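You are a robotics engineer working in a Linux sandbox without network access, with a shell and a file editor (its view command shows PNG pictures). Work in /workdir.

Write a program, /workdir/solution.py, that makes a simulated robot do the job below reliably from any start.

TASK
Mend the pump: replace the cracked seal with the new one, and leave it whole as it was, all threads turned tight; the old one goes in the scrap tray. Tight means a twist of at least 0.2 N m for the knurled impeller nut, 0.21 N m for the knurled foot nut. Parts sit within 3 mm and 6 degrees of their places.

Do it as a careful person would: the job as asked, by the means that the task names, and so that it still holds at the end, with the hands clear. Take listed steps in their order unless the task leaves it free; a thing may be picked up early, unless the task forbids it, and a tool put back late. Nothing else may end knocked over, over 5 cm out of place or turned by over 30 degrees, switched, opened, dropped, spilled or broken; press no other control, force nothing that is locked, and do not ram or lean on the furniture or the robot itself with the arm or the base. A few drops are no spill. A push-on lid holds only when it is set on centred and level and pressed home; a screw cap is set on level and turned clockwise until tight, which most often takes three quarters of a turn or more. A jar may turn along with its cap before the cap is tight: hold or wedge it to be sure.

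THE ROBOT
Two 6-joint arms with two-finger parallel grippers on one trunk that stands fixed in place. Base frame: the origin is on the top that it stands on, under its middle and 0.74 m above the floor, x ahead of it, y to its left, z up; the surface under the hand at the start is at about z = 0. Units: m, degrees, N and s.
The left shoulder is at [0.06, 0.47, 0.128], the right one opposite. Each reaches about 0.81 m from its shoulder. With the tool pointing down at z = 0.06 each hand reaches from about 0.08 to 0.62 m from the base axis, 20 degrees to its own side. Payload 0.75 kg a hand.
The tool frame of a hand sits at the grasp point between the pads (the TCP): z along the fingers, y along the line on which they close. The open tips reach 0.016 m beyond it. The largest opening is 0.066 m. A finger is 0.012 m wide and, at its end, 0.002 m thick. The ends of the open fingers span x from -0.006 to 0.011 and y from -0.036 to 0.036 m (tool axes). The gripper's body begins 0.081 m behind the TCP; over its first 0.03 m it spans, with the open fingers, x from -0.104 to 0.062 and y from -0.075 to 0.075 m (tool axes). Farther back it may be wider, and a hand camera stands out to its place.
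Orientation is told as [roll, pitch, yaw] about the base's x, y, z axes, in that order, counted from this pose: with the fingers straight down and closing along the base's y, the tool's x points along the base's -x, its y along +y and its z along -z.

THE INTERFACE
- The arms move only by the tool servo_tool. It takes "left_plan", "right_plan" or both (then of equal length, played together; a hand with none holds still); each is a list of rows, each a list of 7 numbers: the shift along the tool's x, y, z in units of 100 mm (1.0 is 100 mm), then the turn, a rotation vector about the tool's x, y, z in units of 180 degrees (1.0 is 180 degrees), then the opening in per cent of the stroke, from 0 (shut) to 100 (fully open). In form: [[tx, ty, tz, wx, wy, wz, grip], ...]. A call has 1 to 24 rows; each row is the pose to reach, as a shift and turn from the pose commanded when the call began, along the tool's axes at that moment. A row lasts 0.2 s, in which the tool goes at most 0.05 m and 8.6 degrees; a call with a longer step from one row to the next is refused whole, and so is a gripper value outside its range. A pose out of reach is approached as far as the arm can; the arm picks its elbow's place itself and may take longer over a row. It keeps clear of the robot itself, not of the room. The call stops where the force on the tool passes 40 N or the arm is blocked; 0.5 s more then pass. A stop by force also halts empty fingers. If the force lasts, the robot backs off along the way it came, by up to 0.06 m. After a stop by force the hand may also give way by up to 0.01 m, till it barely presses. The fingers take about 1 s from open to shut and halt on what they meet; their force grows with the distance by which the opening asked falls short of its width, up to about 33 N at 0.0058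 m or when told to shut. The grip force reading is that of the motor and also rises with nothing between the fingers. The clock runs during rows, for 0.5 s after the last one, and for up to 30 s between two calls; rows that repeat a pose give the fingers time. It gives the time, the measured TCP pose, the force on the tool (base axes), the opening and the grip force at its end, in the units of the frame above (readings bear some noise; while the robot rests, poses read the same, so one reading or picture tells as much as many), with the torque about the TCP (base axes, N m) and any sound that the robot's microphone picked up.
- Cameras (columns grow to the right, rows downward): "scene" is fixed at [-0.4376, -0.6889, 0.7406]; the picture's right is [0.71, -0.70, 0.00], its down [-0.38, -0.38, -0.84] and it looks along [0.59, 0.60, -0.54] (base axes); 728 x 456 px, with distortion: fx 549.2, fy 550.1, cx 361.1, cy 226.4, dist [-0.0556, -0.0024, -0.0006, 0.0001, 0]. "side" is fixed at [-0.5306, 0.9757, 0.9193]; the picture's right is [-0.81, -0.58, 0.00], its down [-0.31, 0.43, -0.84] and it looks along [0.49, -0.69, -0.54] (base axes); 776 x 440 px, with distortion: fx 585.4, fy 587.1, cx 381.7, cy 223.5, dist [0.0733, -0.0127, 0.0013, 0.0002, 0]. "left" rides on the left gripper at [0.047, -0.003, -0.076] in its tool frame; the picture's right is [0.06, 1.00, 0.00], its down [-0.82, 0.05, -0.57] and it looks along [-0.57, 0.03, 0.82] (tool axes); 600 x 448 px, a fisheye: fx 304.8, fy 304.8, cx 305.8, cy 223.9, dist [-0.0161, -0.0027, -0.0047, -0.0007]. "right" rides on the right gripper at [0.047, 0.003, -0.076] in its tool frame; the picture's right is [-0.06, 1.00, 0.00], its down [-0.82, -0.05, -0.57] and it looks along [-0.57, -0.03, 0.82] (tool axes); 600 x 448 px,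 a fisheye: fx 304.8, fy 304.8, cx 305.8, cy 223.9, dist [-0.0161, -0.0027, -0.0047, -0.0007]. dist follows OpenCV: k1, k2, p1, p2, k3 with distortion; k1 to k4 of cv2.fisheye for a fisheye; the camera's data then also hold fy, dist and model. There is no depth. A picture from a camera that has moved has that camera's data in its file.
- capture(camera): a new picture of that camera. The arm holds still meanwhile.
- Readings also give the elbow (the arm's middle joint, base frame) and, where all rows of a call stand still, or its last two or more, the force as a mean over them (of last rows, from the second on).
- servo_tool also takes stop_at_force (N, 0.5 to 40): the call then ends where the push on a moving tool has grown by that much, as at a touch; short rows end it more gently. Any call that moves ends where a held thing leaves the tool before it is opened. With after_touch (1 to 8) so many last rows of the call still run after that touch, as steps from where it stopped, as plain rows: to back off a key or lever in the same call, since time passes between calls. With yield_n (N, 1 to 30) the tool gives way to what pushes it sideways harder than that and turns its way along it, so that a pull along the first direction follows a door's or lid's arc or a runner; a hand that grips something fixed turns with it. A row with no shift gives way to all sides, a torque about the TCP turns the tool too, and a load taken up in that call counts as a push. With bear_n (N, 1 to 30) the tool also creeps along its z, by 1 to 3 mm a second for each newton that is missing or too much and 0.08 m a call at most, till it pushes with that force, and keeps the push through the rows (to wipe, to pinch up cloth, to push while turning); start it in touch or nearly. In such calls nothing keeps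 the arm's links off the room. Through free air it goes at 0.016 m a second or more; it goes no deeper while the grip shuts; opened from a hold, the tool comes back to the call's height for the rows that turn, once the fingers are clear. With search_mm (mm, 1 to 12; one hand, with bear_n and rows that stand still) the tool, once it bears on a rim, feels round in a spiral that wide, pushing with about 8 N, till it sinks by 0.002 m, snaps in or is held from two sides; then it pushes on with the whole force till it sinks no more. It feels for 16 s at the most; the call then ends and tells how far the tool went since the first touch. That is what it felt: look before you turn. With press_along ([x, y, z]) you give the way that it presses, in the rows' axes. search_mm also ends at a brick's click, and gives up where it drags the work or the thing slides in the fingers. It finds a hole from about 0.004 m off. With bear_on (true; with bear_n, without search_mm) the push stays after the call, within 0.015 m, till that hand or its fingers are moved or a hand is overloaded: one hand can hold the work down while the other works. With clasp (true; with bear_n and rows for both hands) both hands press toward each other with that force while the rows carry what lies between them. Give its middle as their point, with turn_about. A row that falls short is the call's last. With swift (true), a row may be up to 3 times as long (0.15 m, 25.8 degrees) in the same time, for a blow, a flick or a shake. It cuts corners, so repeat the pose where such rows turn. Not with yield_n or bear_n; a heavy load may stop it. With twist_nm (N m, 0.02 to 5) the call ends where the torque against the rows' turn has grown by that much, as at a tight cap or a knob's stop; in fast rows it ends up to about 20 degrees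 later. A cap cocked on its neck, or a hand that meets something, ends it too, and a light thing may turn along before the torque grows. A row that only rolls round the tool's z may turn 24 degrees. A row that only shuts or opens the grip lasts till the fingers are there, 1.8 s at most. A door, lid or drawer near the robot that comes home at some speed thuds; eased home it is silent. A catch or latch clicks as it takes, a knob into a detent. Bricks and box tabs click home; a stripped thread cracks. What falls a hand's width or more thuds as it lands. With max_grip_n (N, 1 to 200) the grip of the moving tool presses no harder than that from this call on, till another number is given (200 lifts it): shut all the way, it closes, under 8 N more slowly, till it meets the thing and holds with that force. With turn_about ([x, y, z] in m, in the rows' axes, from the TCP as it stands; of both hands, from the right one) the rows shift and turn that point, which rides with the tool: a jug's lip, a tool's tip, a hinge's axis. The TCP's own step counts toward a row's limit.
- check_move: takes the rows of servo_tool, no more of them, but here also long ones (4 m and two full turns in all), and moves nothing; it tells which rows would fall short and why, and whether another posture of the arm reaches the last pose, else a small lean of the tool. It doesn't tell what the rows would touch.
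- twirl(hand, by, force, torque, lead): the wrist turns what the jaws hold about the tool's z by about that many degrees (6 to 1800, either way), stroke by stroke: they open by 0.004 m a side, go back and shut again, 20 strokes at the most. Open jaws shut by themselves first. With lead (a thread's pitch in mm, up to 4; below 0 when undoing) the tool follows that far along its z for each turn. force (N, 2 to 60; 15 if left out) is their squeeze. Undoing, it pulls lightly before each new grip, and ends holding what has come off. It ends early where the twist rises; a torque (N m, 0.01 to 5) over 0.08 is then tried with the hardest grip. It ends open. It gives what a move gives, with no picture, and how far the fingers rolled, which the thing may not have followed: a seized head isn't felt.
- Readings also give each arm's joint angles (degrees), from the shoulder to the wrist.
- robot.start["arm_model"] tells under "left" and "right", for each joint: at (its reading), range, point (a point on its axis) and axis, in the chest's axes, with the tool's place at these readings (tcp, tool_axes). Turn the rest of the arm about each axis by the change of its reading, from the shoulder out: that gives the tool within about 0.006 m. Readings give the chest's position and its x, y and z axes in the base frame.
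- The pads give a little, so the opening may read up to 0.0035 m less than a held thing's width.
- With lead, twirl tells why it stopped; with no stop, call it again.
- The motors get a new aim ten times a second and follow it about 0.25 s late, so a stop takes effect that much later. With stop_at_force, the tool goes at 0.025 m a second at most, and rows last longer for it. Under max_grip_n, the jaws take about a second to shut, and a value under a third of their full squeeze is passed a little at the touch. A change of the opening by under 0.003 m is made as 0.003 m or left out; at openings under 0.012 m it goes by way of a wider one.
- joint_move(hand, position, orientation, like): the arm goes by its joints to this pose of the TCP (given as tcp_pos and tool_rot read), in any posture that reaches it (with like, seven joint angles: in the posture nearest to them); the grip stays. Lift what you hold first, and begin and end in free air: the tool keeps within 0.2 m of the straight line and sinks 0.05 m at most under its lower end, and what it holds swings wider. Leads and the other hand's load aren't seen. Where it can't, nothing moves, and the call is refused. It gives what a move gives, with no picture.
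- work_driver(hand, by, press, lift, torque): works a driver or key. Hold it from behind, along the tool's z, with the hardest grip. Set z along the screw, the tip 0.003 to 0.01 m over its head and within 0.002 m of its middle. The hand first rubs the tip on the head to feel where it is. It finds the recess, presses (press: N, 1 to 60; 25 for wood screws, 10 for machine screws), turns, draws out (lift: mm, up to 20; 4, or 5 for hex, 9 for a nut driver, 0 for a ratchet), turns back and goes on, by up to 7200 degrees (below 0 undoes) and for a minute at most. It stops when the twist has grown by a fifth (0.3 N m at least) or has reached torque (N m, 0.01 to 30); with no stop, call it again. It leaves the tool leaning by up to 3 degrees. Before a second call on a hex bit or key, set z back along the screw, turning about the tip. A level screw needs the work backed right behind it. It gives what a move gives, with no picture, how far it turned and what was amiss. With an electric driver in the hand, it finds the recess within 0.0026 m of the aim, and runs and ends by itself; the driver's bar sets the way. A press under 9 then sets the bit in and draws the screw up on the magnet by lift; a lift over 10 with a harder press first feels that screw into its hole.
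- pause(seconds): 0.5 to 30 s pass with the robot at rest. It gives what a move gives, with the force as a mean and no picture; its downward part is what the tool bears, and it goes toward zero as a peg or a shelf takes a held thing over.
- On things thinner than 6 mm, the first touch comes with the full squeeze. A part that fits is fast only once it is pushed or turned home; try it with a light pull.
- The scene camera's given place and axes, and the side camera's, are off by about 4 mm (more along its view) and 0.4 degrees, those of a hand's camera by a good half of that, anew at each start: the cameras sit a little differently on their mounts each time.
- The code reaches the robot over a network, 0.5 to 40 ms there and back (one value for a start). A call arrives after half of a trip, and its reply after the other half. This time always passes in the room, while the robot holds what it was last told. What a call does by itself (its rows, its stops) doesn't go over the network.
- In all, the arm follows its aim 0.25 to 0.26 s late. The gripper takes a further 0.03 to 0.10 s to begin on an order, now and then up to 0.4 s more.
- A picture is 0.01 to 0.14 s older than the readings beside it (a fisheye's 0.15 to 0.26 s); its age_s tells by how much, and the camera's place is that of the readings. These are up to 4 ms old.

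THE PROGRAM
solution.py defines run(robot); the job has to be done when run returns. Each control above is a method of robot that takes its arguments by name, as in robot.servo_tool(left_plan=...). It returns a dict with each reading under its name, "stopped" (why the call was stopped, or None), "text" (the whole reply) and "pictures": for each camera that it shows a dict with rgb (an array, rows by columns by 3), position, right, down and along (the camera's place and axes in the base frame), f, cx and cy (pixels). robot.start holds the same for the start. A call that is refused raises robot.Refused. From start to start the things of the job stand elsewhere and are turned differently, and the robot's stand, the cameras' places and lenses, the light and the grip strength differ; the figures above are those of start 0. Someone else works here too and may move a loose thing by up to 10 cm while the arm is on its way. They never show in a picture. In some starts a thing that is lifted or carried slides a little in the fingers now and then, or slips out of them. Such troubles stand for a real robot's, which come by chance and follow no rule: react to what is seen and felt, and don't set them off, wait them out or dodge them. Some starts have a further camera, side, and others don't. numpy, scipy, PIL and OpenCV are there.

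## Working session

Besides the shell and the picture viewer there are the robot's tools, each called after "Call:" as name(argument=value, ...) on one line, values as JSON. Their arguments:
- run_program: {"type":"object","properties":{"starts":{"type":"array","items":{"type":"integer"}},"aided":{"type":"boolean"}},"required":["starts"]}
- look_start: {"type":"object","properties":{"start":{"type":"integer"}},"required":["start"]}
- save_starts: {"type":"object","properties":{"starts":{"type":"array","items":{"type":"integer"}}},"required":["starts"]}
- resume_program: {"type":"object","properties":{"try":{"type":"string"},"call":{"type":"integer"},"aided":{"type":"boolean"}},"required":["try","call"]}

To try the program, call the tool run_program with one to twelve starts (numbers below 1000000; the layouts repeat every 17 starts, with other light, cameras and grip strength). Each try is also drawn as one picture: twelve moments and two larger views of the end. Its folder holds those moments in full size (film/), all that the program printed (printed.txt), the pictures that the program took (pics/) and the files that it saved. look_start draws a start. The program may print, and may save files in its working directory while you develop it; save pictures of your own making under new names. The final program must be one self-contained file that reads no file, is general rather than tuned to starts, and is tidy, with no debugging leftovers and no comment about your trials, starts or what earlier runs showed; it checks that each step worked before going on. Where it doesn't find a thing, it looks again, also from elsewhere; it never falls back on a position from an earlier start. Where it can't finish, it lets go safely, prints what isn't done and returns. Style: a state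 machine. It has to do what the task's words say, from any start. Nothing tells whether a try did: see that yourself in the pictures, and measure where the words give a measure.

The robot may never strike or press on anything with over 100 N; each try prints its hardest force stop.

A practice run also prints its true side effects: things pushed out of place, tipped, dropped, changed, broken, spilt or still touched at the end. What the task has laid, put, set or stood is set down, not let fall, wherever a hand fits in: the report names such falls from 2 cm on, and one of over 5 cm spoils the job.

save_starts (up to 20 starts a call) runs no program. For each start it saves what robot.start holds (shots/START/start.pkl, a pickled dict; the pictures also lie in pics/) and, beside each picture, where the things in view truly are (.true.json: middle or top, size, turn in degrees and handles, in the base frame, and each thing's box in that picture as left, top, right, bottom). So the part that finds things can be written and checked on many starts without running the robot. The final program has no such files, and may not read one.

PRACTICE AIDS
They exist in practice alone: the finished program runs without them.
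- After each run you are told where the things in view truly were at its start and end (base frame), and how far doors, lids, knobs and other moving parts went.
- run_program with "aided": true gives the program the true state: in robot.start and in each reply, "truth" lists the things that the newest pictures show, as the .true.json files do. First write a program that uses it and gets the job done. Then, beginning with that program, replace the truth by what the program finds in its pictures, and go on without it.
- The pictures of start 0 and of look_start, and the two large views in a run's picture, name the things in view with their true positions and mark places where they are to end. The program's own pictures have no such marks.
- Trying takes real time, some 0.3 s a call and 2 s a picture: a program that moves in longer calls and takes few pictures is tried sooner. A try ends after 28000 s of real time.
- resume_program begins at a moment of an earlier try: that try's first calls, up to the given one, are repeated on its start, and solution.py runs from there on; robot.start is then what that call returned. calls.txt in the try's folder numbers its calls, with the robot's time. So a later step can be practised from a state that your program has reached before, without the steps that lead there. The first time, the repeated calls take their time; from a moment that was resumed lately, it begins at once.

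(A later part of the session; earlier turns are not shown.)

```bash
cd /workdir && cat src/20_vision.py
```

```text
# ---------------------------------------------------------------- seeing

BORDER = 120  # the farthest, in pixels, that an outline is slid over a picture


@dataclass
class Fit:
    """Where a model lies in a picture: the motion that puts it there, and how well the edges bear it out."""
    motion: np.ndarray
    twist: np.ndarray
    information: np.ndarray
    count: int
    support: float
    weakest: float  # the support of the edges that run the way which has the least


class View:
    """A picture with its lens, its camera's pose and a mask of the pixels that show the room."""

    def __init__(self, picture):
        self.rgb = picture["rgb"]
        self.focal = np.array([picture["f"], picture.get("fy", picture["f"])])
        self.centre = np.array([picture["cx"], picture["cy"]])
        self.dist = np.array(picture.get("dist", [0] * 5), float)
        self.fisheye = picture.get("model") == "fisheye"
        left, _, right = np.linalg.svd(np.c_[picture["right"], picture["down"], picture["along"]])
        self.pose = pose(left @ right, picture["position"])
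        self.smooth = cv2.GaussianBlur(self.rgb.astype(np.float32), (0, 0), 0.7)
        self.clear = np.ones(self.rgb.shape[:2], np.uint8)
        self.hand, self.opening = None, 0.0
        if self.fisheye:
            rows, columns = np.indices(self.clear.shape)
            self.clear[np.hypot(columns - self.centre[0], rows - self.centre[1]) > self.focal[0]] = 0
        wide = cv2.GaussianBlur(self.smooth, (0, 0), 1.1)
        gx, gy = cv2.Sobel(wide, cv2.CV_32F, 1, 0) / 8, cv2.Sobel(wide, cv2.CV_32F, 0, 1) / 8
        xx, xy, yy = (gx * gx).sum(2), (gx * gy).sum(2), (gy * gy).sum(2)
        grain = np.stack([xx - yy, 2 * xy]) / (xx + yy + 20)
        self.grain, self.busy = np.pad(grain, ((0, 0), (BORDER, BORDER), (BORDER, BORDER))), np.hypot(*grain)

    @property
    def eye(self):
        return self.pose[:3, 3]

    def _lens(self, rays):
        k = self.dist
        if self.fisheye:
            off = np.hypot(rays[..., 0], rays[..., 1]) + 1e-12
            angle = np.arctan2(off, rays[..., 2])
            a2 = np.minimum(angle ** 2, 1.7)
            return rays[..., :2] * (angle * (1 + a2 * (k[0] + a2 * (k[1] + a2 * (k[2] + a2 * k[3])))) / off)[..., None]
        depth = np.maximum(rays[..., 2], 1e-3)
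        x, y = rays[..., 0] / depth, rays[..., 1] / depth
        r2 = np.minimum(x * x + y * y, 1.5)
        gain = 1 + r2 * (k[0] + r2 * (k[1] + r2 * k[4]))
        return np.stack([x * gain + 2 * k[2] * x * y + k[3] * (r2 + 2 * x * x),
                         y * gain + 2 * k[3] * x * y + k[2] * (r2 + 2 * y * y)], -1)

    def project(self, points):
        return self._lens(carry(inverse(self.pose), points)) * self.focal + self.centre

    def rays(self, pixels):
        wanted = (np.asarray(pixels, float) - self.centre) / self.focal
        guess = wanted
        for _ in range(8):
            angle = np.linalg.norm(guess, axis=-1, keepdims=True) + 1e-12
            rays = np.concatenate([guess * np.sin(angle) / angle, np.cos(angle)] if self.fisheye
                                  else [guess, np.ones_like(angle)], -1)
            guess = guess + wanted - self._lens(rays)
        return rays / np.linalg.norm(rays, axis=-1, keepdims=True) @ self.pose[:3, :3].T

    def on_level(self, pixels, height):
        rays = self.rays(pixels)
        return self.eye + rays * ((height - self.eye[2]) / np.minimum(rays[..., 2], -1e-3))[..., None]

    def sample(self, image, pixels, border=cv2.BORDER_CONSTANT):
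        grid = np.float32(pixels if pixels.ndim == 3 else pixels[None])
        values = cv2.remap(image, grid[..., 0], grid[..., 1], cv2.INTER_LINEAR, borderMode=border)
        return values if pixels.ndim == 3 else values[0]

    def shows(self, points, solids=()):
        """Which points are in the picture and not behind a finger or one of the (shape, pose) solids."""
        flat = np.reshape(points, (-1, 3))
        column, row = np.round(self.project(flat)).astype(int).T
        height, width = self.clear.shape
        shown = (column > 2) & (column < width - 3) & (row > 2) & (row < height - 3)
        between = np.zeros(len(flat), bool)
        if self.hand is not None:
            between = np.abs(carry(inverse(self.hand), flat)[:, 1]) < self.opening / 2 + 1.2 * MM
        shown[shown] = (self.clear[row[shown], column[shown]] > 0) | between[shown]
        for shape, place in solids:
            back = inverse(place)
            shown[shown] = ~shape.hides(carry(back, self.eye), carry(back, flat[shown]))
        return shown.reshape(np.shape(points)[:-1])

    def colour_at(self, points):
        return np.median(self.sample(self.smooth, self.project(points), cv2.BORDER_REPLICATE), 0)

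    def likeness(self, look):
        """How much each pixel has one of the looks by which things are first found."""
        hue, saturation, value = cv2.split(cv2.cvtColor(self.smooth / 255, cv2.COLOR_RGB2HSV))
        grey = self.smooth.mean(2) / 255
        if look == "ink":
            paper = cv2.morphologyEx(grey, cv2.MORPH_CLOSE, np.ones((61 if self.fisheye else 25,) * 2))
            ink = np.clip(1 - grey / (paper + 1e-3), 0, 0.5)
            strength = 2 * (ink - 0.12) * (paper > np.median(grey[self.clear > 0]))
        elif look == "dark":
            strength = np.clip(2.5 - 3 * value / np.median(value[self.clear > 0]), 0, 1)
        else:
            middle, width = {"orange": (24, 12), "cyan": (197, 14), "red": (0, 12)}[look]
            strength = (np.abs(wrap(hue - middle, 360)) < width) * np.clip(4 * saturation - 1.4, 0, 1) * (value > 0.12)
        return cv2.GaussianBlur(np.float32(strength * self.clear), (0, 0), 2.0 if self.fisheye else 1.0)

    def outline(self, things, others=()):
        """The edge points of (shape, pose) things that show, with their pixels and normals."""
        points, ahead = [], []
        for shape, place in things:
            local, tangents = shape.edges(carry(inverse(place), self.eye))
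            points.append(carry(place, local))
            ahead.append(carry(place, local + 0.1 * MM * tangents))
        points, ahead = np.vstack(points), np.vstack(ahead)
        shown = self.shows(points, [*things, *others])
        pixels = self.project(points[shown])
        along = self.project(ahead[shown]) - pixels
        along /= np.linalg.norm(along, axis=1, keepdims=True) + 1e-12
        return points[shown], pixels, np.c_[along[:, 1], -along[:, 0]]

    def edges_near(self, pixels, normals, reach):
        """Offset along each normal to the likeliest edge within reach, and its weight."""
        steps = np.arange(-reach - 1, reach + 1.01, 0.5)
        across = pixels[:, None] + normals[:, None] * steps[:, None]
        along = np.c_[-normals[:, 1], normals[:, 0]][:, None]
        colour = sum(self.sample(self.smooth, across + side * along, cv2.BORDER_REPLICATE) for side in (-1.2, 0, 1.2))
        change = np.linalg.norm(colour[:, 2:] - colour[:, :-2], axis=2) / 3
        before, here, after, steps = change[:, :-2], change[:, 1:-1], change[:, 2:], steps[2:-2]
        peak = (here >= before) & (here > after) & (here > 3)
        score = peak * np.sqrt(np.minimum(here, 40)) * np.exp(-0.7 * (steps / reach) ** 2)
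        best = np.arange(len(score)), score.argmax(1)
        fraction = (before - after)[best] / np.minimum((before - 2 * here + after)[best], -1e-6)
        return steps[best[1]] + 0.25 * fraction * peak[best], peak[best] * np.minimum(here[best] / 15, 1)

    def _slide(self, pixels, normals, reach):
        """The best score of an outline against the picture's edges, shifted by up to reach pixels; and that shift."""
        reach = min(reach, BORDER)
        score = np.zeros((2 * reach + 1,) * 2, np.float32)
        bearings = np.float32(np.c_[normals[:, 0] ** 2 - normals[:, 1] ** 2, 2 * normals.prod(1)])
        for (column, row), (a, b) in zip(np.round(pixels).astype(int) + BORDER - reach, bearings):
            window = self.grain[:, row:row + 2 * reach + 1, column:column + 2 * reach + 1]
            score += window[0] * a + window[1] * b
        return score.max(), np.array(np.unravel_index(score.argmax(), score.shape))[::-1] - reach

    def agreement(self, thing, others, reach):
        """How well a (shape, pose) thing lines up with the edges when slid by up to reach; and that level shift."""
        points, pixels, normals = self.outline([thing], others)
        if len(points) < 20:
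            return 0.0, np.eye(4)
        middle = points.mean(0)
        search = int(reach * self.focal[0] / apart(middle, self.eye)) + 1
        score, slid = self._slide(pixels, normals, search)
        return score / (len(points) + 20), shift(*self.on_level(self.project(middle) + slid, middle[2]) - middle)

    def fit(self, things, frame, doubt, others=(), guesses=(np.zeros(6),), search=0):
        """Move the things rigidly, by a twist of frame with covariance doubt, onto the picture's edges.

        It begins from the best of the guessed twists, each slid over the picture by up to search pixels.
        """
        back, prior = inverse(frame), np.linalg.inv(doubt)

        def motion(twist):
            return frame @ from_twist(twist) @ back

        def outline(twist):
            points, pixels, normals = self.outline([(shape, motion(twist) @ at) for shape, at in things], others)
            return carry(inverse(motion(twist)), points), pixels, normals

        best, twist = -np.inf, np.zeros(6)
        for guess in guesses:
            points, pixels, normals = outline(guess)
            if len(points) < 8:
                continue
            score, slid = self._slide(pixels, normals, search)
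            if score > best:
                best = score
                _, rate = slope(lambda step: self.project(carry(motion(guess + step), points)).mean(0), 6)
                twist = guess + doubt @ rate.T @ np.linalg.solve(rate @ doubt @ rate.T + 0.01 * np.eye(2), slid)
        for reach in (7, 5, 3.5, 2.5, 2, 2):
            points, pixels, normals = outline(twist)
            if len(points) < 8:
                return Fit(np.eye(4), np.zeros(6), np.zeros((6, 6)), 0, 0.0, 0.0)
            offsets, strength = self.edges_near(pixels, normals, reach)
            found = pixels + normals * offsets[:, None]
            miss, rate = slope(lambda step: ((self.project(carry(motion(twist + step), points)) - found)
                                             * normals).sum(1), 6)
            step = np.zeros(6)
            for _ in range(4):
                weight = strength / (1 + ((miss + rate @ step) / (0.35 * reach)) ** 2) ** 2
                information = rate.T @ (rate * weight[:, None])
                step = -np.linalg.solve(information + prior, rate.T @ (weight * miss) + prior @ twist)
            twist = twist + step
        borne = normals[(np.abs(miss + rate @ step) < 1) & (strength > 0)]
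        by_way = np.linalg.eigvals(np.linalg.pinv(normals.T @ normals) @ borne.T @ borne).real
        return Fit(motion(twist), twist, information, len(points), len(borne) / len(points), by_way.min())


CELL = 0.005
PLAN = np.stack(np.meshgrid(np.arange(-0.2, 0.9, CELL), np.arange(-0.75, 0.75, CELL), indexing="ij"), -1)


def at_height(cells, height):
    return np.concatenate([cells, np.full((*cells.shape[:-1], 1), height)], -1)


def match(views, marks, allowed):
    """The upright pose, among the allowed cells of the plan, at which the views best show the marks; and its score.

    A score of 1 is all that one view can give.
    """
    looks = {look: [view.likeness(look) for view in views] for look in {mark[3] for mark in marks}}
    margin, maps = 50, {}
    for z, look in {mark[2:4] for mark in marks}:
        seen = sum(view.sample(image, view.project(at_height(PLAN, z * MM))) for view, image in zip(views, looks[look]))
        maps[z, look] = np.pad(seen, margin)
    best, found = -np.inf, None
    for yaw in np.arange(0, 360, 4) * DEG:
        steps = np.round(carry(upright((0, 0, 0), yaw), [mark[:3] for mark in marks])[:, :2] * MM / CELL).astype(int)
        score = np.zeros(PLAN.shape[:2], np.float32)
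        for (i, j), (_, _, z, look, weight) in zip(steps + margin, marks):
            score += weight * maps[z, look][i:i + score.shape[0], j:j + score.shape[1]]
        score[~allowed] = -np.inf
        if score.max() > best:
            best, found = score.max(), upright((*PLAN[np.unravel_index(score.argmax(), score.shape)], 0), yaw)
    return found, best / sum(max(mark[4], 0) for mark in marks)
```

```bash
cd /workdir && cat src/30_arm.py
```

```text
# ---------------------------------------------------------------- the arms

STROKE = 0.066
JOINTS = [0, 1, 3, 4, 5, 6]
FRICTION_BAND = np.array([0.17, 0.55, 0.48, 0.22, 0.22, 0.2]) * DEG
FREE_FORCE = 6.5  # the most that the joints' friction shows as a force when the tool sinks freely
LINK, REACH, WRIST = 0.303, 0.594, (0, 0, -0.2)
FINGER_BALLS = np.array([(1, 2, 14.5, 3), (6, 2, 14.5, 3), (-1, 3, 7, 4), (6, 3, 7, 4), (-4, 5, -2, 6), (6, 5, -2, 6),
                         (-6, 9, -15, 9), (6, 9, -15, 9), (-10, 14, -32, 13), (10, 14, -32, 13),
                         (-14, 18, -52, 16), (14, 18, -52, 16)]) * MM
PALM_BALLS = np.array([*[(x, y, -85, 20) for x in (-19, 15) for y in (-60, -30, 0, 30, 60)], (47, 0, -82, 19),
                       (-91, 0, -115, 29), (-55, 0, -115, 29), *[(0, 0, z, 38) for z in (-120, -160, -200)]]) * MM


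def finger_edges(opening):
    """The straight edges of both fingers' outlines, in the tool frame."""
    near, far, back, inner = (8.43, 0.48, 17.49), (-1.52, 0.07, 16.51), (14.57, 15.82, -15), (-22.04, 5.76, -40)
    return Shape(pitch=1.8, lines=[[(x, side * (y + opening / MM / 2), z) for x, y, z in edge]
                                   for edge in ((near, far), (near, back), (far, inner)) for side in (1, -1)])


FINGER_BLOCKS = ([(9.5, -1, 19), (-2.5, -1, 18), (16, 17, -15), (-22, 5, -40), (-32, 7, -66), (-30, 30, -66)],
                 [(15, 10, -15), (17, 24, -22), (22, 30, -38), (20, 45, -60), (-10, 60, -76), (-30, 8, -66)])


class Arm:
    """One arm: its true pose, learnt from what its camera sees, and moves that allow for its joints' friction.

    The unknowns are six joint offsets, the camera's seat on the hand and the stand's place in the room.
    """

    def __init__(self, robot, side):
        self.robot, self.side = robot, side
        model, chest = robot.start["arm_model"][side], np.array(robot.start["chest position"])
        self.zero = np.array(model["at"])[JOINTS] * DEG
        self.limits = np.array(model["range"])[JOINTS] * DEG
        self.limits[3], self.limits[4, 0] = (-90 * DEG, 90 * DEG), 12 * DEG  # the wrist must not flip over
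        self.pivots = np.array(model["point"])[JOINTS] + chest
        self.axes = np.array(model["axis"])[JOINTS]
        self.axes /= np.linalg.norm(self.axes, axis=1, keepdims=True)
        self.shoulder = self.pivots[1]
        self.home = pose(Rotation.from_matrix(np.transpose(model["tool_axes"])).as_matrix(), model["tcp"] + chest)
        self.errors = np.zeros(16)
        self.doubt = np.diag(np.r_[np.array([1, 1, 1, 3, 3, 3]) * DEG, [1.5 * MM] * 3, [0.25 * DEG] * 3,
                                   15 * MM, 15 * MM, 1.5 * MM, 5 * DEG] ** 2)
        self._note(robot.start)
        self.seat = inverse(self.forward(self.angles)[0]) @ View(robot.start["pictures"][side]).pose
        self.aim, self.lag, self.heading = self.angles.copy(), np.zeros(6), np.zeros(6)
        self.learnt_at = self.angles.copy()
        self.grip, self.roll_sign = 100.0, np.sign(self.axes[5] @ self.home[:3, 2])

    def forward(self, angles):
        """Tool pose, joint axes and pivots at these joint angles."""
        frame, axes, pivots = np.eye(4), [], []
        for axis, pivot, angle in zip(self.axes, self.pivots, angles - self.zero):
            axes.append(frame[:3, :3] @ axis)
            pivots.append(carry(frame, pivot))
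            turn = rotation(axis * angle)
            frame = frame @ pose(turn, pivot - turn @ pivot)
        return frame @ self.home, np.array(axes), np.array(pivots)

    def solve(self, goal, angles):
        """Joint angles that reach the goal, or None."""
        for _ in range(40):
            tool, axes, pivots = self.forward(angles)
            miss = difference(goal, tool)
            if np.abs(miss).max() < 1e-6:
                return angles
            rate = np.c_[np.cross(axes, tool[:3, 3] - pivots), axes].T
            step = np.linalg.solve(rate.T @ rate + 1e-7 * np.eye(6), rate.T @ miss)
            angles = angles + step * min(1.0, 0.4 / np.abs(step).max())
        return None

    def _note(self, reply):
        def read(name):
            return np.array(reply[f"{self.side}_{name}"], float)

        self.stopped, self.force, self.torque = reply.get("stopped"), read("contact_force"), read("torque")
        self.opening = float(read("grip_width"))
        turn = Rotation.from_euler("xyz", read("tool_rot"), degrees=True).as_matrix() @ DOWN
        coarse = read("joint angles")[JOINTS] * DEG
        fine = self.solve(pose(turn, read("tcp_pos")), coarse)
        self.angles = coarse if fine is None else fine

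    def _stand(self, errors):
        return upright(errors[12:15], errors[15])

    def _tool(self, errors):
        return self._stand(errors) @ self.forward(self.angles + errors[:6])[0]

    def _camera(self, errors):
        return self._tool(errors) @ self.seat @ from_twist(errors[6:12])

    @property
    def tool(self):
        return self._tool(self.errors)

    def _posture(self, goal):
        goal = inverse(self._stand(self.errors)) @ goal
        away = goal[:2, 3] - self.pivots[0, :2]
        waist = np.arctan2(away[1], away[0]) * self.axes[0, 2]
        seed = np.array([waist, 0, 90 * DEG, 0, 90 * DEG, 0])
        seed[5] = wrap(yaw_of(self.forward(seed)[0]) - yaw_of(goal)) * -np.sign(self.axes[5, 2])
        angles = self.solve(goal, seed)
        return None if angles is None else wrap(angles) - self.errors[:6]

    def angles_for(self, goal, spare=3 * DEG):
        """Joint readings at which the tool is truly at the goal, or None if it is out of reach."""
        angles = self._posture(goal)
        if angles is None or np.any((angles < self.limits[:, 0] + spare) | (angles > self.limits[:, 1] - spare)):
            return None
        return angles

    @property
    def rolled(self):
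        """The wrist's roll, counted the way that tightens a nut."""
        return self.angles[5] * self.roll_sign

    def bearing(self, place):
        return np.arctan2(*(place[:2] - self.shoulder[:2])[::-1])

    def span(self, place):
        return apart(place[..., :2], self.shoulder[:2])

    def reaches(self, tools):
        """Whether the arm is long enough for these tool poses, and they are not too near its own foot."""
        wrist = tools[..., :3, 3] + tools[..., :3, :3] @ WRIST
        return (apart(wrist, self.shoulder) < REACH) & (self.span(wrist) > 0.15)

    def nearest(self, tool):
        """The tool pose, drawn in if the arm is too short for it and leant if a joint would pass its end."""
        wrist = carry(tool, WRIST) - self.shoulder
        limit = np.sqrt(max((REACH - MM) ** 2 - wrist[2] ** 2, 0.01))
        tool = shift(*wrist[:2] * min(limit / np.linalg.norm(wrist[:2]) - 1, 0)) @ tool
        angles = self._posture(tool)
        if angles is None:
            return tool
        angles = np.clip(angles, self.limits[:, 0] + 4 * DEG, self.limits[:, 1] - 4 * DEG)
        return self._stand(self.errors) @ self.forward(angles + self.errors[:6])[0]

    def balls(self, tools, opening):
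        """Balls that fill the fingers, the palm and the links at each of these tool poses."""
        finger = FINGER_BALLS + (0, opening / 2, 0, 0)
        hand = np.vstack([finger, finger * (1, -1, 1, 1), PALM_BALLS])
        centres = hand[:, :3] @ tools[:, :3, :3].transpose(0, 2, 1) + tools[:, None, :3, 3]
        wrist = centres[:, -1]
        length = np.linalg.norm(wrist - self.shoulder, axis=1, keepdims=True)
        along = (wrist - self.shoulder) / length
        upward = (0, 0, 1) - along * along[:, 2:]
        upward *= np.sqrt(np.maximum(LINK ** 2 - length ** 2 / 4, 0)) / np.linalg.norm(upward, axis=1, keepdims=True)
        elbow = (wrist + self.shoulder) / 2 + upward
        links = [elbow + part * (end - elbow) for end, parts in ((wrist, (0, 0.2, 0.4, 0.6, 0.8)),
                                                                 (self.shoulder, (0.2, 0.4))) for part in parts]
        radii = np.r_[hand[:, 3], np.full(len(links), 0.042)]
        return np.dstack([np.hstack([centres, np.stack(links, 1)]), np.tile(radii, (len(tools), 1))])

    def turns(self, first, last, count):
        """The tool's orientations on the way between two sets of joint angles."""
        return np.array([self.forward(first + part * (last - first))[0][:3, :3] for part in np.linspace(0, 1, count)])

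    # -- moving

    def _send(self, rows, aim, **options):
        reply = self.robot.servo_tool(**{f"{self.side}_plan": [[*map(float, row)] for row in rows]}, **options)
        self._note(reply)
        self.aim = aim
        if self.stopped:
            self.aim, self.lag, self.heading = self.angles.copy(), np.zeros(6), np.zeros(6)
            if "twist_nm" not in options or "torque" not in self.stopped:
                raise Bump(self.stopped)
        elif "out of reach" in reply["text"]:
            self.aim, self.heading = self.angles + self.lag, np.zeros(6)
            raise Trouble(f"the {self.side} arm falls short of its goal")

    def _play(self, angles, rest=0, then=(), **options):
        """Take the aim to these joint angles along a straight line; then pass through some grips there."""
        first, last = self.forward(self.aim)[0], self.forward(angles)[0]
        turns = self.turns(self.aim, angles, 9)
        turn = 8 * max(np.linalg.norm(rotation_vector(a.T @ b)) for a, b in zip(turns, turns[1:]))
        count = int(max(apart(last[:3, 3], first[:3, 3]) / 0.04, turn / (7.5 * DEG))) + 1
        path = [*map(pose, self.turns(self.aim, angles, count + 1), np.linspace(first[:3, 3], last[:3, 3], count + 1))]
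        steps = [(step, self.grip) for step in path[1:] + [last] * rest] + [(last, grip) for grip in then]
        self.grip = steps[-1][1]
        for begin in range(0, len(steps), 24):
            chunk = steps[begin:begin + 24]
            self._send([[*to_twist(inverse(first) @ step) / np.repeat([0.1, np.pi], 3), grip] for step, grip in chunk],
                       angles, **options)
            first = chunk[-1][0]

    def _drive(self, target, free=True, **options):
        """Move to these joint angles, each joint aimed past its own by its lag and its friction band."""
        before, need = self.angles, target - self.angles
        way = np.sign(need) * (np.abs(need) > 0.04 * DEG)
        slack = FRICTION_BAND * np.where((way == self.heading) | (np.abs(need) > DEG), 1, 0.6)
        self._play(np.where(way == 0, self.aim, target + self.lag + way * slack), **options)
        went = np.sign(self.angles - before) * (np.abs(self.angles - before) > 0.12 * DEG)
        if free and self.force[2] < 2 * FREE_FORCE:
            self.lag = self.lag + 0.7 * way * np.clip(way * (target - self.angles), 0, FRICTION_BAND)
        else:
            went *= (went == way) * (abs(self.force[2]) < FREE_FORCE)
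        self.heading = np.where(went == 0, self.heading, went)
        self.lag = np.where(went == 0, self.lag, self.aim - self.angles - went * FRICTION_BAND)

    def move(self, goal, **options):
        target = self.angles_for(goal)
        if target is None:
            raise Trouble(f"the {self.side} arm does not reach {np.round(goal[:3, 3], 3)}")
        self._drive(target, **options)

    def settle(self, goal, across=0.6 * MM, along=1.5 * MM, turn=0.8 * DEG, tries=5):
        """Move until the tool is within these bounds of the goal; the light wrist joints do the last bit."""
        for attempt in range(tries):
            miss, patience = difference(goal, self.tool), 1 if attempt < 2 else 1.7
            near = abs(miss[2]) < patience * along and np.linalg.norm(miss[3:]) < patience * turn
            if near and np.hypot(*miss[:2]) < across:
                return
            if near and np.hypot(*miss[:2]) < 3 * MM:
                tool, axes, pivots = self.forward(self.angles)
                rate = np.c_[np.cross(axes, tool[:3, 3] - pivots), axes].T[[0, 1, 5], 3:]
                self._drive(self.angles + np.r_[0, 0, 0, np.linalg.solve(rate, miss[[0, 1, 5]])], rest=1)
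            else:
                self.move(goal, rest=1)

    def push(self, goal):
        """Move toward a goal that something may keep the tool from; how far above it the tool stays."""
        self.move(goal, free=False, rest=1)
        return self.tool[2, 3] - goal[2, 3]

    def lower(self, goal, step=2.2 * MM):
        """Sink in small steps to the goal, or till the tool bears on something; whether it does."""
        for height in np.arange(self.tool[2, 3] - goal[2, 3] - step, -step / 2, -step):
            before = self.tool[2, 3]
            short = self.push(shift(z=height) @ goal)
            held_up = before - self.tool[2, 3] < step / 2
            needed = np.interp(short, np.array([3, 5, 9]) * MM, (1.45, 1.15, 0)) if held_up else 2.5
            if self.force[2] > needed * FREE_FORCE:
                return True
        return False

    def roll(self, angle, lead=0.0, **options):
        """Roll about the fingers' axis, following a thread of this lead."""
        sink = lead * angle / (2 * np.pi)
        count = int(abs(angle) / (23 * DEG)) + 1
        rows = [[0, 0, 10 * sink * part, 0, 0, angle * part / np.pi, self.grip]
                for part in np.arange(1, count + 1) / count]
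        rolled = self.aim + np.r_[np.zeros(5), angle * self.roll_sign]
        aim = self.solve(self.forward(rolled)[0] @ shift(z=sink), rolled)
        self._send(rows, rolled if aim is None else aim, **options)

    def set_opening(self, opening):
        """Stop pushing on anything, then open or shut the fingers."""
        self.heading = np.zeros(6)
        self._play(self.angles + self.lag, then=[np.clip(100 * opening / STROKE, 0, 100)] * 2)

    def wait(self, seconds=0.5):
        self._note(self.robot.pause(seconds=seconds))

    # -- seeing

    def look(self):
        """A picture from the hand at rest, with the camera's true pose and the fingers masked."""
        self.wait()
        view = View(self.robot.capture(camera=self.side)["pictures"][self.side])
        fine = self.solve(view.pose @ inverse(self.seat), self.angles)
        self.angles = self.angles if fine is None else fine
        view.pose, view.hand, view.opening = self._camera(self.errors), self.tool, self.opening
        for block in FINGER_BLOCKS:
            corners = np.array(block) * MM + (0, self.opening / 2, 0)
            points = np.vstack([corners + part * (np.roll(corners, skip, 0) - corners)
                                for part in (0, 0.25, 0.5, 0.75) for skip in (1, 2, 3)])
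            for side in (1, -1):
                hull = cv2.convexHull(np.int32(view.project(carry(self.tool, points * (1, side, 1)))))
                cv2.fillPoly(view.clear, [hull], 0)
        view.clear = cv2.erode(view.clear, np.ones((5, 5), np.uint8))
        return view

    def _learn(self, view, relative, noise, things, least, **options):
        """Kalman update from things whose pose in the camera is the function relative of the unknowns."""
        now = relative(self.errors)
        _, rate = slope(lambda step: to_twist(inverse(now) @ relative(self.errors + step)), len(self.errors))
        expected = rate @ self.doubt @ rate.T + noise
        fit = view.fit(things, view.pose @ now, expected, **options)
        if fit.support < least or fit.count < 25:
            return False
        gain = self.doubt @ rate.T @ np.linalg.inv(expected)
        self.errors = self.errors + gain @ fit.twist
        self.doubt = self.doubt - gain @ (expected - np.linalg.inv(np.linalg.inv(expected) + fit.information)) @ gain.T
        view.pose, view.hand = self._camera(self.errors), self.tool
        return True

    def learn_seat(self):
        """Find how the camera sits on the hand from the outline of the fingers."""
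        view = self.look()
        view.clear[:] = 1
        guesses = [np.array([0, 0, depth * MM, 0, 0, 0]) for depth in (-3, 0, 3)]
        return self._learn(view, lambda errors: inverse(self.seat @ from_twist(errors[6:12])), spread(0.1, 0.05),
                           [(finger_edges(self.opening), self.tool)], 0.7, guesses=guesses, search=16)

    def learn_place(self, view, things, others=(), wide=False):
        """Correct the arm's pose from things that stand fixed; a wide search is for one that is still far off."""
        travel = min(np.linalg.norm((self.angles - self.learnt_at)[:5]) / (30 * DEG), 1.0)
        self.doubt[:6, :6] += np.eye(6) * travel * (0.12 * DEG) ** 2
        self.learnt_at = self.angles.copy()
        frame = things[0][1] @ shift(z=0.12)
        steps = np.arange(-2, 3) if wide else [0]
        guesses = [np.array([0.011 * x, 0.011 * y, 0, 0, 0, 3 * DEG * turn]) for x, y, turn in product(steps, repeat=3)]
        return self._learn(view, lambda errors: inverse(self._camera(errors)) @ frame, spread(0.15, 0.08),
                           things, 0.6, others=others, guesses=guesses, search=22 if wide else 8)

    def shed_stand(self):
        """Take the stand's place out of this arm's errors; the motion that the room has to make instead."""
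        motion = inverse(self._stand(self.errors))
        self.errors[12:16] = 0
        return motion
```

```bash
cd /workdir && cat src/40_bench.py
```

```text
# ---------------------------------------------------------------- the bench

MARGIN = 0.018       # free space kept round an arm on its way
FINGER_ROOM = 0.014  # how much wider than a part the fingers open for it
PINCH_DEPTH = 0.012  # from the TCP to the middle of what the pads hold
PAD_MIDDLE = 0.0025  # how far beside the wrist's axis the pads have their middle
FINGER_TIPS = np.array([(-1.5, 0, 16.5), (8.4, 0, 17.5)]) * MM
LEAN_LIMITS = np.array([-45, 36]) * DEG  # beyond these the palm comes too near the bench
TRAY_FLOOR = 0.008
FAINT = 0.15         # how far short of a clear sighting a faint one may fall
STROKE_TURN = 320 * DEG  # how far the wrist turns a nut with one grip
THREAD_START = 7.5 * MM  # how far above its seat a nut meets its thread
ELBOW_ROOM = Shape(tubes=[(0, 0, 0, 14, 28, 0)])
GROUND = (PLAN[..., 0] > -0.06) & (PLAN[..., 0] < 0.75) & (np.abs(PLAN[..., 1]) < 0.6)


def around(place, distance):
    return apart(PLAN, place[:2]) < distance


def grasp(part, place, yaw, pitch=0.0):
    """The tool's pose on a part that lies at this place; yaw and pitch are counted on the part."""
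    aside = PAD_MIDDLE * (pitch != 0 or not part.tight)
    tool = place @ pointing_down((0, 0, part.pinch), yaw, pitch) @ shift(-aside, 0, -PINCH_DEPTH)
    return shift(z=max(part.floor(place) + 2.5 * MM - carry(tool, FINGER_TIPS)[:, 2].min(), 0)) @ tool


def leaning(part, pitch):
    """The tilt at which a part held at this pitch is stood down, and the tilt to which it then drops."""
    for rest, slack in np.array([(0, part.topple), (90, 15), (180, 180)]) * DEG:
        tilt = np.clip(pitch - np.sign(pitch) * rest, *LEAN_LIMITS) - pitch
        if abs(abs(tilt) - rest) < slack:
            return tilt, rest


def stance(part, hold):
    """How a held part is stood down by a hand that heads along x: on its foot, else on its side or its head."""
    tool = inverse(hold)
    tilt, _ = leaning(part, pitch_of(tool))
    return part.lying(np.zeros(3), rotation((0, tilt, 0)) @ rotation((0, 0, -yaw_of(tool))))


def end_face(view, part, place):
    """Which end of the part faces the camera, and which end it looks like: 1 the top, -1 the foot, 0 unclear.

    A seal's top is white, and a nut's top has no hole.
    """
    eye = carry(inverse(place), view.eye) - (0, 0, part.height / 2)
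    end = np.sign(eye[2])
    circle = np.array([(np.cos(angle), np.sin(angle), 0) for angle in np.arange(16) * np.pi / 8])
    ring = carry(place, (0.0105 if part.shape is SEAL else 0.0045) * circle + (0, 0, part.height * (end > 0)))
    if abs(eye[2]) < 0.35 * np.linalg.norm(eye) or view.shows(ring).mean() < 0.8:
        return 0, 0
    if part.shape is SEAL:
        colour, beside = view.colour_at(ring), view.colour_at(part.middle(place) + 0.03 * circle)
        lit = 0.5 + 0.4 * max(end * place[2, 2], 0)
        top = colour.min() > 0.7 * colour.max() and colour.sum() > lit * beside.sum()
    else:
        pixels = view.project(ring)
        outward = pixels - pixels.mean(0)
        top = np.median(view.edges_near(pixels, outward / np.linalg.norm(outward, axis=1)[:, None], 3)[1]) < 0.7
    return end, 1 if top else -1


class Bench:
    """Where everything is, and plans that keep an arm clear of it."""

    def __init__(self, arms):
        self.arms = arms
        self.pump = self.tray = self.leaflet = self.handover = None
        self.new_seal, *others = stack()
        self.old_seal = replace(stack()[0], name="cracked seal", rests=(0, 90), hues=(None, 30))
        self.new_seal.spot = Spot.UNKNOWN
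        self.stack = [self.new_seal, *others]
        self.parts = [self.old_seal, *self.stack]

    def place_pump(self, place):
        self.pump = place
        for part in self.mounted():
            part.pose = place @ part.seat

    def mounted(self):
        return [part for part in self.parts if part.spot is Spot.PUMP]

    @property
    def scrapped(self):
        seal = self.old_seal
        return seal.spot is Spot.BENCH and np.all(np.abs(carry(inverse(self.tray), seal.middle(seal.pose)))
                                                  < (0.085, 0.058, 0.035))

    @property
    def due(self):
        """The part that is to go on the pump next, if any."""
        left = [part for part in self.stack if part.spot is not Spot.PUMP or not part.home]
        return left[0] if left and self.scrapped else None

    def astray(self, part):
        """Whether a loose part lies on its side, on its head or on top of something."""
        return (part.spot is Spot.BENCH and not (part is self.old_seal and self.scrapped)
                and (tilt_of(part.pose) > 30 * DEG or part.floor(part.pose) > 0.016))

    def landmarks(self, but=None):
        """What shows of the pump as it now is."""
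        things = [(BODY, self.pump)] + [part.solid for part in self.mounted() if part is not but]
        return things + [(VOLUTE, self.pump)] * all(part.shape is not PLATE for part in self.mounted())

    def solids(self, but=None):
        loose = [part.solid for part in self.parts if part is not but and part.spot in (Spot.PUMP, Spot.BENCH)]
        return [(BODY, self.pump), (LEAD, self.pump), *ROBOT, (TRAY, self.tray), (LEAFLET_FOOT, self.leaflet),
                (LEAFLET_BOARD, self.leaflet @ LEAFLET_LEAN), *loose]

    def hiders(self, but):
        return self.solids(but) + [part.solid for part in self.parts if part.spot is Spot.HAND]

    def fitter(self, part):
        """The arm that works at a part's seat; where both are as near, the one by the tray changes the seal."""
        seat = (self.pump @ part.seat)[:3, 3]
        liking = 0.05 if part.shape is SEAL else -0.05
        return min(self.arms, key=lambda arm: arm.span(seat) + liking * arm.span(self.tray[:3, 3]))

    def deliverer(self, part):
        """The arm that brings a part to where it is to end."""
        if part is self.old_seal:
            return min(self.arms, key=lambda arm: arm.span(self.tray[:3, 3]))
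        return self.fitter(part)

    def clearance(self, arm, tools, opening, load=None, but=None):
        """The least free space round the arm and the points that it carries, at each tool pose."""
        balls = arm.balls(tools, opening)
        above_top = (balls[..., 2] - balls[..., 3])[:, 2 * len(FINGER_BALLS):].min(1)
        if load is not None:
            points = load @ tools[:, :3, :3].transpose(0, 2, 1) + tools[:, None, :3, 3]
            balls = np.hstack([balls, np.pad(points, ((0, 0), (0, 0), (0, 1)))])
        return np.minimum(room(balls.reshape(-1, 4), self.solids(but)).reshape(len(tools), -1).min(1), above_top)

    def route(self, arm, goal, load=None):
        """Poses that take the tool up, across and down to the goal, no higher than is needed."""
        start = arm.tool
        if arm.angles_for(goal) is None:
            raise Trouble(f"the {arm.side} arm does not reach {np.round(goal[:3, 3], 3)}")

        def least(first, last):
            """The least free space on the straight way between two tool poses."""
            ends = [arm.angles if tool is start else arm.angles_for(tool) for tool in (first, last)]
            if ends[0] is None or ends[1] is None:
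                return -1.0
            count = int(apart(last[:3, 3], first[:3, 3]) / 0.015 + abs(ends[1] - ends[0]).max() / (12 * DEG)) + 2
            turns = rotation((0, 0, arm.errors[15])) @ arm.turns(*ends + arm.errors[:6], count)
            tools = np.array([*map(pose, turns, np.linspace(first[:3, 3], last[:3, 3], count))])
            if any(arm.angles_for(tool, spare=DEG) is None for tool in tools[3:-3:4]):
                return -1.0
            return self.clearance(arm, tools, arm.opening, load).min()

        def raised(tool, height, at_foot):
            """The tool pose lifted to this height, and how much less room it has on the way than at the foot."""
            if height < tool[2, 3] + 0.005:
                return tool, 0.0
            top = arm.nearest(shift(z=height - tool[2, 3]) @ tool)
            return top, max(at_foot - 3 * MM - least(tool, top), 0)

        at_start, at_goal = (min(least(tool, tool), MARGIN) for tool in (start, goal))
        if apart(goal[:2, 3], start[:2, 3]) < 0.015 and least(start, goal) > min(at_start, at_goal) - MM:
            return [goal]
        best, way = -np.inf, None
        for height in np.arange(0.09, 0.36, 0.02):
            (first, lack), (last, more) = raised(start, height, at_start), raised(goal, height, at_goal)
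            free = min(least(first, last), MARGIN - lack, MARGIN - more)
            if free > best + MM:
                best, way = free, [first] * (first is not start) + [last] * (last is not goal) + [goal]
            if free >= MARGIN - MM:
                break
        if best < 4 * MM:
            raise Trouble(f"the {arm.side} arm has no free way to {np.round(goal[:3, 3], 3)}")
        return way

    def vantage(self, arm, target, distance, rolled=0.0, load=None):
        """A free tool pose that points at the target, as nearly from above as the arm can; or None."""
        for lean, farther in product(np.array([0, 15, 30, -15, 45]) * DEG, (0, 0.04, 0.08)):
            tool = (pointing_down(target, arm.bearing(target), -lean) @ upright((0, 0, -distance - farther), rolled)
                    @ shift(x=0.2 * distance))
            if (arm.reaches(tool) and self.clearance(arm, tool[None], STROKE, load)[0] > MARGIN + 5 * MM
                    and arm.angles_for(tool) is not None):
                return tool
        return None

    def best_grasp(self, arm, part, place):
        """The best tool pose for taking a part that lies at this place, and its merit; or None."""
        headings = (90, -90) if part.eared else range(0, 360, 10)
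        yaws, pitches = np.transpose([*product(headings, range(-180, 180, 10))]) * DEG
        tools = np.array([grasp(part, place, yaw, pitch) for yaw, pitch in zip(yaws, pitches)])
        above, cant = shift(z=0.05) @ tools, np.abs(tools[:, 2, 1])
        rolled = np.abs(wrap(arm.bearing(place[:3, 3]) - np.array([*map(yaw_of, tools)])))
        tilts, rests = np.abs([leaning(part, pitch) for pitch in pitches]).T
        merit = -(0.018 * np.minimum(np.abs(pitches), 60 * DEG) + 0.002 * (pitches != 0) + 0.008 * rests
                  + 0.015 * np.abs(tilts - rests) + 0.004 * tools[:, 2, 2] + 0.001 * rolled + 0.03 * cant)
        if part.hand_yaw is not None:
            merit -= 0.003 * np.minimum(np.abs(wrap(yaws - part.hand_yaw)), 1)
        for tool in (tool for by, tool in part.tried if by is arm):
            merit -= 0.004 + 0.012 * np.exp(-((tools - tool) ** 2).sum((1, 2)) / 0.5)
        chosen = np.flatnonzero((tools[:, 2, 2] < -0.6) & (cant < 0.45) & (rolled < 165 * DEG)
                                & arm.reaches(tools) & arm.reaches(above))
        if not len(chosen):
            return None
        opening = part.width + FINGER_ROOM
        free = np.minimum(*[self.clearance(arm, at[chosen], opening, but=part) for at in (tools, above)])
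        merit = merit[chosen] + np.minimum(free, 0.006) + np.minimum(free, 0.014)
        rim = carry(inverse(self.pump) @ place, part.shape.cloud)
        for index in np.argsort(-merit):
            tool = tools[chosen[index]]
            eye = (inverse(self.pump) @ shift(z=0.03) @ tool @ arm.seat)[:3, 3]
            if free[index] > MM and BODY.hides(eye, rim).mean() < 0.3 and arm.angles_for(tool) is not None:
                return tool, merit[index]
        return None

    def _placings(self, arm, part, hold, cell, least):
        """The poses, at one place, in which this arm can set a part down with that much free space round it."""
        turns = np.array([0, 30, -30, 60, -60, 90, -90, 120, -120, 150, -150]) * DEG
        places = np.array([upright(cell, arm.bearing(cell) + turn) for turn in turns]) @ stance(part, hold)
        tools = places @ inverse(hold)
        free = np.minimum(*[self.clearance(arm, shift(z=height) @ tools, part.width + FINGER_ROOM, but=part)
                            for height in (0.015, 0.1)])
        return (place for place in places[arm.reaches(shift(z=0.06) @ tools) & (free > least)]
                if arm.angles_for(place @ inverse(hold)) is not None)

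    def taker(self, part, place):
        """The arm that had best take a part from this place, and its tool's pose; or None."""
        grasps = {arm: found for arm in self.arms if (found := self.best_grasp(arm, part, place))}
        liking = 0.012 if tilt_of(place) < 30 * DEG else 0.003
        arm = max(grasps, key=lambda arm: grasps[arm][1] + liking * (arm is self.deliverer(part)), default=None)
        return arm and (arm, grasps[arm][0])

    def _can_right(self, part, place):
        """Whether a part will be taken from here so as to be turned a quarter nearer to its foot."""
        found = self.taker(part, place)
        return found and tilt_of(part.at_rest(stance(part, inverse(found[1]) @ place))) < tilt_of(place) - 60 * DEG

    def berth(self, part, arms, hold=None, taken=(), margins=(0.03, 0.014)):
        """A pose on the bench, near the pump, where the first arm can set a part down and the last can take it up."""
        level = inverse(grasp(part, np.eye(4), 90 * DEG))
        hold = level if hold is None else hold
        on_foot = tilt_of(part.at_rest(stance(part, hold))) < DEG
        may_roll = tilt_of(stance(part, hold)) > 10 * DEG
        arms, every = (arms, 2) if on_foot else (arms[:1], 4)
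        cells = at_height(PLAN[::every, ::every].reshape(-1, 2), 0.0)
        spans = np.array([arm.span(cells) for arm in arms])
        cost = (apart(cells, self.pump[:3, 3]) + 3 * np.maximum(spans.max(0) - 0.48, 0)
                + 2 * np.maximum(0.12 - cells[:, 0], 0) + 1.5 * np.maximum(0.26 - spans.min(0), 0))
        for _, tool in part.tried:
            cost += apart(cells[:, :2], tool[:2, 3]) < part.radius + 0.03
        solids = [*self.solids(part), *taken]
        gaps = room(as_balls(cells + (0, 0, 0.003), part.shape.bounds[1][0]), solids, 0.1)
        cost -= 3 * gaps * (not on_foot)
        usable = ((cells[:, 0] > part.radius - 0.055 + 0.08 * may_roll) & (np.abs(cells[:, 1]) < 0.55 - part.radius)
                  & (spans.min(0) > 0.24 - 0.06 * on_foot) & (spans.max(0) < 0.56))
        for_fingers = 0.012 * part.small
        choices = sorted((cost[index] - 7 * least, least, index) for least in margins
                         for index in np.flatnonzero(usable & (gaps > least + for_fingers)))
        second_best = None
        for _, least, index in choices:
            if not on_foot or next(self._placings(arms[-1], part, level, cells[index], least), None) is not None:
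                for place in self._placings(arms[0], part, hold, cells[index], least):
                    if room(as_balls(carry(place, part.shape.cloud)), solids).min() > least:
                        if on_foot or self._can_right(part, part.at_rest(place)):
                            return place
                        second_best = place if second_best is None else second_best
        if second_best is None:
            raise Trouble(f"there is no room on the bench for the {part.name}")
        return second_best

    def berth_leaving_room(self, part, arms, hold):
        """A berth that leaves room for the larger parts still to come off, and for the change of seals."""
        kept = [(ELBOW_ROOM, place) for place in (self.new_seal.pose, self.handover) if part.shape is not SEAL]
        larger = [other for other in sorted(self.mounted(), key=lambda other: -other.radius)
                  if not other.small and other.radius > part.radius and self.old_seal.spot is Spot.PUMP]
        for margins in ((0.03, 0.014), (0.014,)):
            taken = list(kept)
            with suppress(Trouble):
                for other in larger:
                    taken.append((other.shape, self.berth(other, [self.fitter(other)], None, taken, margins)))
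                return self.berth(part, arms, hold, taken, margins)
        return self.berth(part, arms, hold, margins=(0.014, 0.008))

    def tray_berth(self, arm, hold):
        """A pose on the tray's floor at which this arm can set the held seal down, or None."""
        for x, y in sorted(product((0, 0.02, -0.02, 0.04, -0.04), (0, 0.015, -0.015)), key=np.linalg.norm):
            for place in self._placings(arm, self.old_seal, hold, carry(self.tray, (x, y, TRAY_FLOOR)), 0.016):
                return place
        return None

    def seating(self, arm, part, hold):
        """The pose on the pump to which this arm can bring the held part, turned as it was if it can; or None."""
        seat = self.pump @ part.seat
        ahead = arm.bearing(seat[:3, 3]) - yaw_of(seat @ inverse(hold))
        if np.pi - tilt_of(hold) > (6 if part.tight else 15) * DEG or abs(arm.opening - part.width) > 3.5 * MM:
            return None
        if part.tight and np.hypot(*hold[:2, 3]) > 3 * MM:
            return None
        if part.tight:
            turns = [ahead + STROKE_TURN / 2]
        elif part.eared:
            turns = [0, np.pi]
        else:
            turns = [0] if abs(wrap(ahead)) < 120 * DEG else []
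            turns += [ahead + turn * DEG for turn in (0, 45, -45, 90, -90, 135, -135)]
        for turn in turns:
            place = seat @ upright((0, 0, 0), turn)
            tools = np.array([shift(z=height) @ place @ inverse(hold) for height in (0, part.entry + 0.016)])
            if (arm.reaches(tools).all() and all(arm.angles_for(tool) is not None for tool in tools)
                    and self.clearance(arm, shift(z=0.008) @ tools, part.width + FINGER_ROOM, but=part).min() > 0):
                return place
        return None

    # -- finding things

    def _fit_near(self, view, part, near, doubt, askew=0.5):
        """Fit a part that lies within about doubt of the pose near, and may tilt by askew degrees."""
        frame = shift(*part.middle(near))
        scale = view.focal[0] / apart(frame[:3, 3], view.eye)
        headed = part.eared or np.sin(tilt_of(near)) > 0.5
        turns = np.arange(-4, 5) * min(doubt / 0.12, 20 * DEG) if headed and askew < 20 else [0]
        ways = np.arange(8) * 45 * DEG
        tilts = askew * DEG * np.c_[np.cos(ways), np.sin(ways)] if askew > 8 else [(0, 0)]
        return view.fit([(part.shape, near)], frame, spread([doubt / MM / 2] * 2 + [3], [askew, askew, 20 * headed]),
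                        self.hiders(part), [np.r_[0, 0, 0, tilt, turn] for tilt, turn in product(tilts, turns)],
                        int(doubt * scale) + 2)

    def _sighting(self, view, part, near, doubt, may_lean=False):
        """How much better than is needed the part shows within about doubt of the pose near; and its pose there."""
        best, place = -1.0, near
        propped = 28 if part.small else 9
        trials = (doubt, 0.5, 0), (min(doubt, 0.005), 0.5, 0.03), (doubt, 7, 0.06), (0.01, propped, 0.08)
        for reach, askew, handicap in trials if may_lean else trials[:3]:
            fit = self._fit_near(view, part, near, reach, askew)
            merit = min(fit.support, fit.weakest + 0.2) - part.plain
            if merit - handicap > best and abs(fit.twist[2]) < 0.012 and fit.count > 0.3 * len(part.shape.points):
                best, place = merit, fit.motion @ near
            if best > (0.75 - part.plain if may_lean else 0.1):
                break
        if abs(tilt_of(part.at_rest(place)) - tilt_of(place)) < 8 * DEG:
            place = part.at_rest(place)
        if part.shape is IMPELLER_NUT:  # its shiny rims do not tell its distance
            ray = part.middle(place) - view.eye
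            place = shift(*ray * (part.floor(near) - part.floor(place)) / ray[2]) @ place
        end, look = end_face(view, part, place)
        if part is self.old_seal and look > 0:
            return -1.0, place
        return best, part.flipped(place) if 180 in part.rests and end != look else place

    def sight(self, view, part, near, doubt):
        """The pose of a part that lies within about doubt of the pose near, or None."""
        merit, place = self._sighting(view, part, near, doubt)
        return place if merit >= 0 else None

    def gone(self, view, part):
        """Whether a view shows well the place where a part was left, and the part is not there."""
        if apart(part.pose[:3, 3], view.eye) > 0.24:
            return False
        fit = self._fit_near(view, part, part.pose, 0.01)
        return fit.count > 0.4 * len(part.shape.points) and fit.support < 0.6 * part.plain

    def on_pin(self, view, part):
        """The pose of a part that has dropped back on its pin, or has caught by its ears close beside; or None."""
        found = []
        for height in np.arange(0, part.entry + MM, 0.004):
            expected = shift(z=height) @ self.pump @ part.seat
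            merit, place = self._sighting(view, part, expected, 0.004, may_lean=part.eared)
            off = apart(place[:3, 3], expected[:3, 3])
            most_off, most_tilt = (0.013, 15 * DEG) if part.eared else (0.005, 10 * DEG)
            if merit > -0.1 and off < most_off and tilt_of(place) < most_tilt and self._has_colour(view, part, place):
                found.append((0.02 * merit - off - 0.1 * height, expected if off < 0.005 else place))
        return max(found, key=by_score)[1] if found else None

    def perches(self, part):
        """Points on the bench, and on top of what stands on it, to which the part may have been moved or dropped."""
        cells = PLAN[::5, ::5][GROUND[::5, ::5]]
        highest = np.clip(part.floor(part.pose) + 0.012, 0.012, 0.16)
        columns = np.stack([at_height(cells, height) for height in np.arange(MM, highest, 2 * MM)], 1)
        free = room(as_balls(columns.reshape(-1, 3)), self.solids(part), MM).reshape(columns.shape[:2]) > 0
        tops = columns[free & ~np.pad(free, ((0, 0), (1, 0)))[:, :-1]] - (0, 0, MM)
        too_small = [other.solid for other in self.parts if other.small and other.spot is Spot.BENCH]
        return tops[room(as_balls(tops), [(LEAFLET_BOARD, self.leaflet @ LEAFLET_LEAN), *ROBOT, *too_small]) > 0.008]

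    def shown(self, view, part, perches):
        middles = perches + (0, 0, part.height / 2)
        return view.shows(middles, self.hiders(part)) & (apart(middles, view.eye) < 0.3)

    def find(self, view, part, perches):
        """(merit, pose), best first, where the part seems to lie near one of these points; a merit below 0 is faint."""
        busy = view.sample(cv2.GaussianBlur(view.busy, (0, 0), 12), view.project(perches + (0, 0, part.height / 2)))
        hiders, guesses = self.hiders(part), []
        for perch, rest in product(perches[(busy > 0.03) & self.shown(view, part, perches)],
                                   part.rests if part.handled else [0]):
            turns = range(-84, 90, 12) if part.eared else range(0, 360, 18) if rest % 180 else [0]
            places = [part.lying(perch, rotation((0, 0, yaw_of(part.pose) + turn * DEG)) @ rotation((0, rest * DEG, 0)))
                      for turn in turns]
            trials = [(*view.agreement((part.shape, place), hiders, 0.015), place) for place in places]
            score, motion, place = max(trials, key=by_score)
            if score > 0.25:
                guesses.append((score - 0.3 * self._clutter(view, part, motion @ place), motion @ place))
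        found = []
        for _, guess in sorted(guesses, key=by_score, reverse=True)[:24]:
            if sum(apart(part.middle(guess), tool[:3, 3]) < 0.03 for _, tool in part.tried) < 3:
                propped = part.handled and room(as_balls(carry(guess, part.shape.cloud)), hiders).min() < 0.008
                merit, place = self._sighting(view, part, guess, 0.005, may_lean=propped)
                merit += part.plain - np.interp(self._clutter(view, part, place), (0, 0.3), (0.55, 0.78))
                if (merit > -FAINT and (part.handled or tilt_of(place) < DEG) and self._has_room(part, place)
                        and self._has_colour(view, part, place)):
                    found.append((merit, place))
        found.sort(key=by_score, reverse=True)
        return [(merit, place) for index, (merit, place) in enumerate(found)
                if all(apart(part.middle(place), part.middle(better)) > 0.03 for _, better in found[:index])]

    def _clutter(self, view, part, place):
        """The share of a part's outline that has something else than the bare bench close behind it."""
        _, pixels, normals = view.outline([(part.shape, place)], self.hiders(part))
        behind = view.on_level(np.vstack([pixels + 5 * normals, pixels - 5 * normals]), 0.0)
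        return np.sum(~view.shows(behind, self.hiders(part))) / (len(behind) + 1)

    def _has_room(self, part, place):
        return np.mean(room(as_balls(part.core(place)), self.solids(part)) < -0.5 * MM) < 0.15

    def _has_colour(self, view, part, place):
        shown = part.core(place)[view.shows(part.core(place), self.hiders(part))]
        if not len(shown):
            return False
        hue, saturation, _ = cv2.cvtColor(np.float32([[view.colour_at(shown) / 255]]), cv2.COLOR_RGB2HSV)[0, 0]
        return any(saturation < 0.3 if its is None else saturation > 0.22 and abs(hue - its) < 15 for its in part.hues)
```

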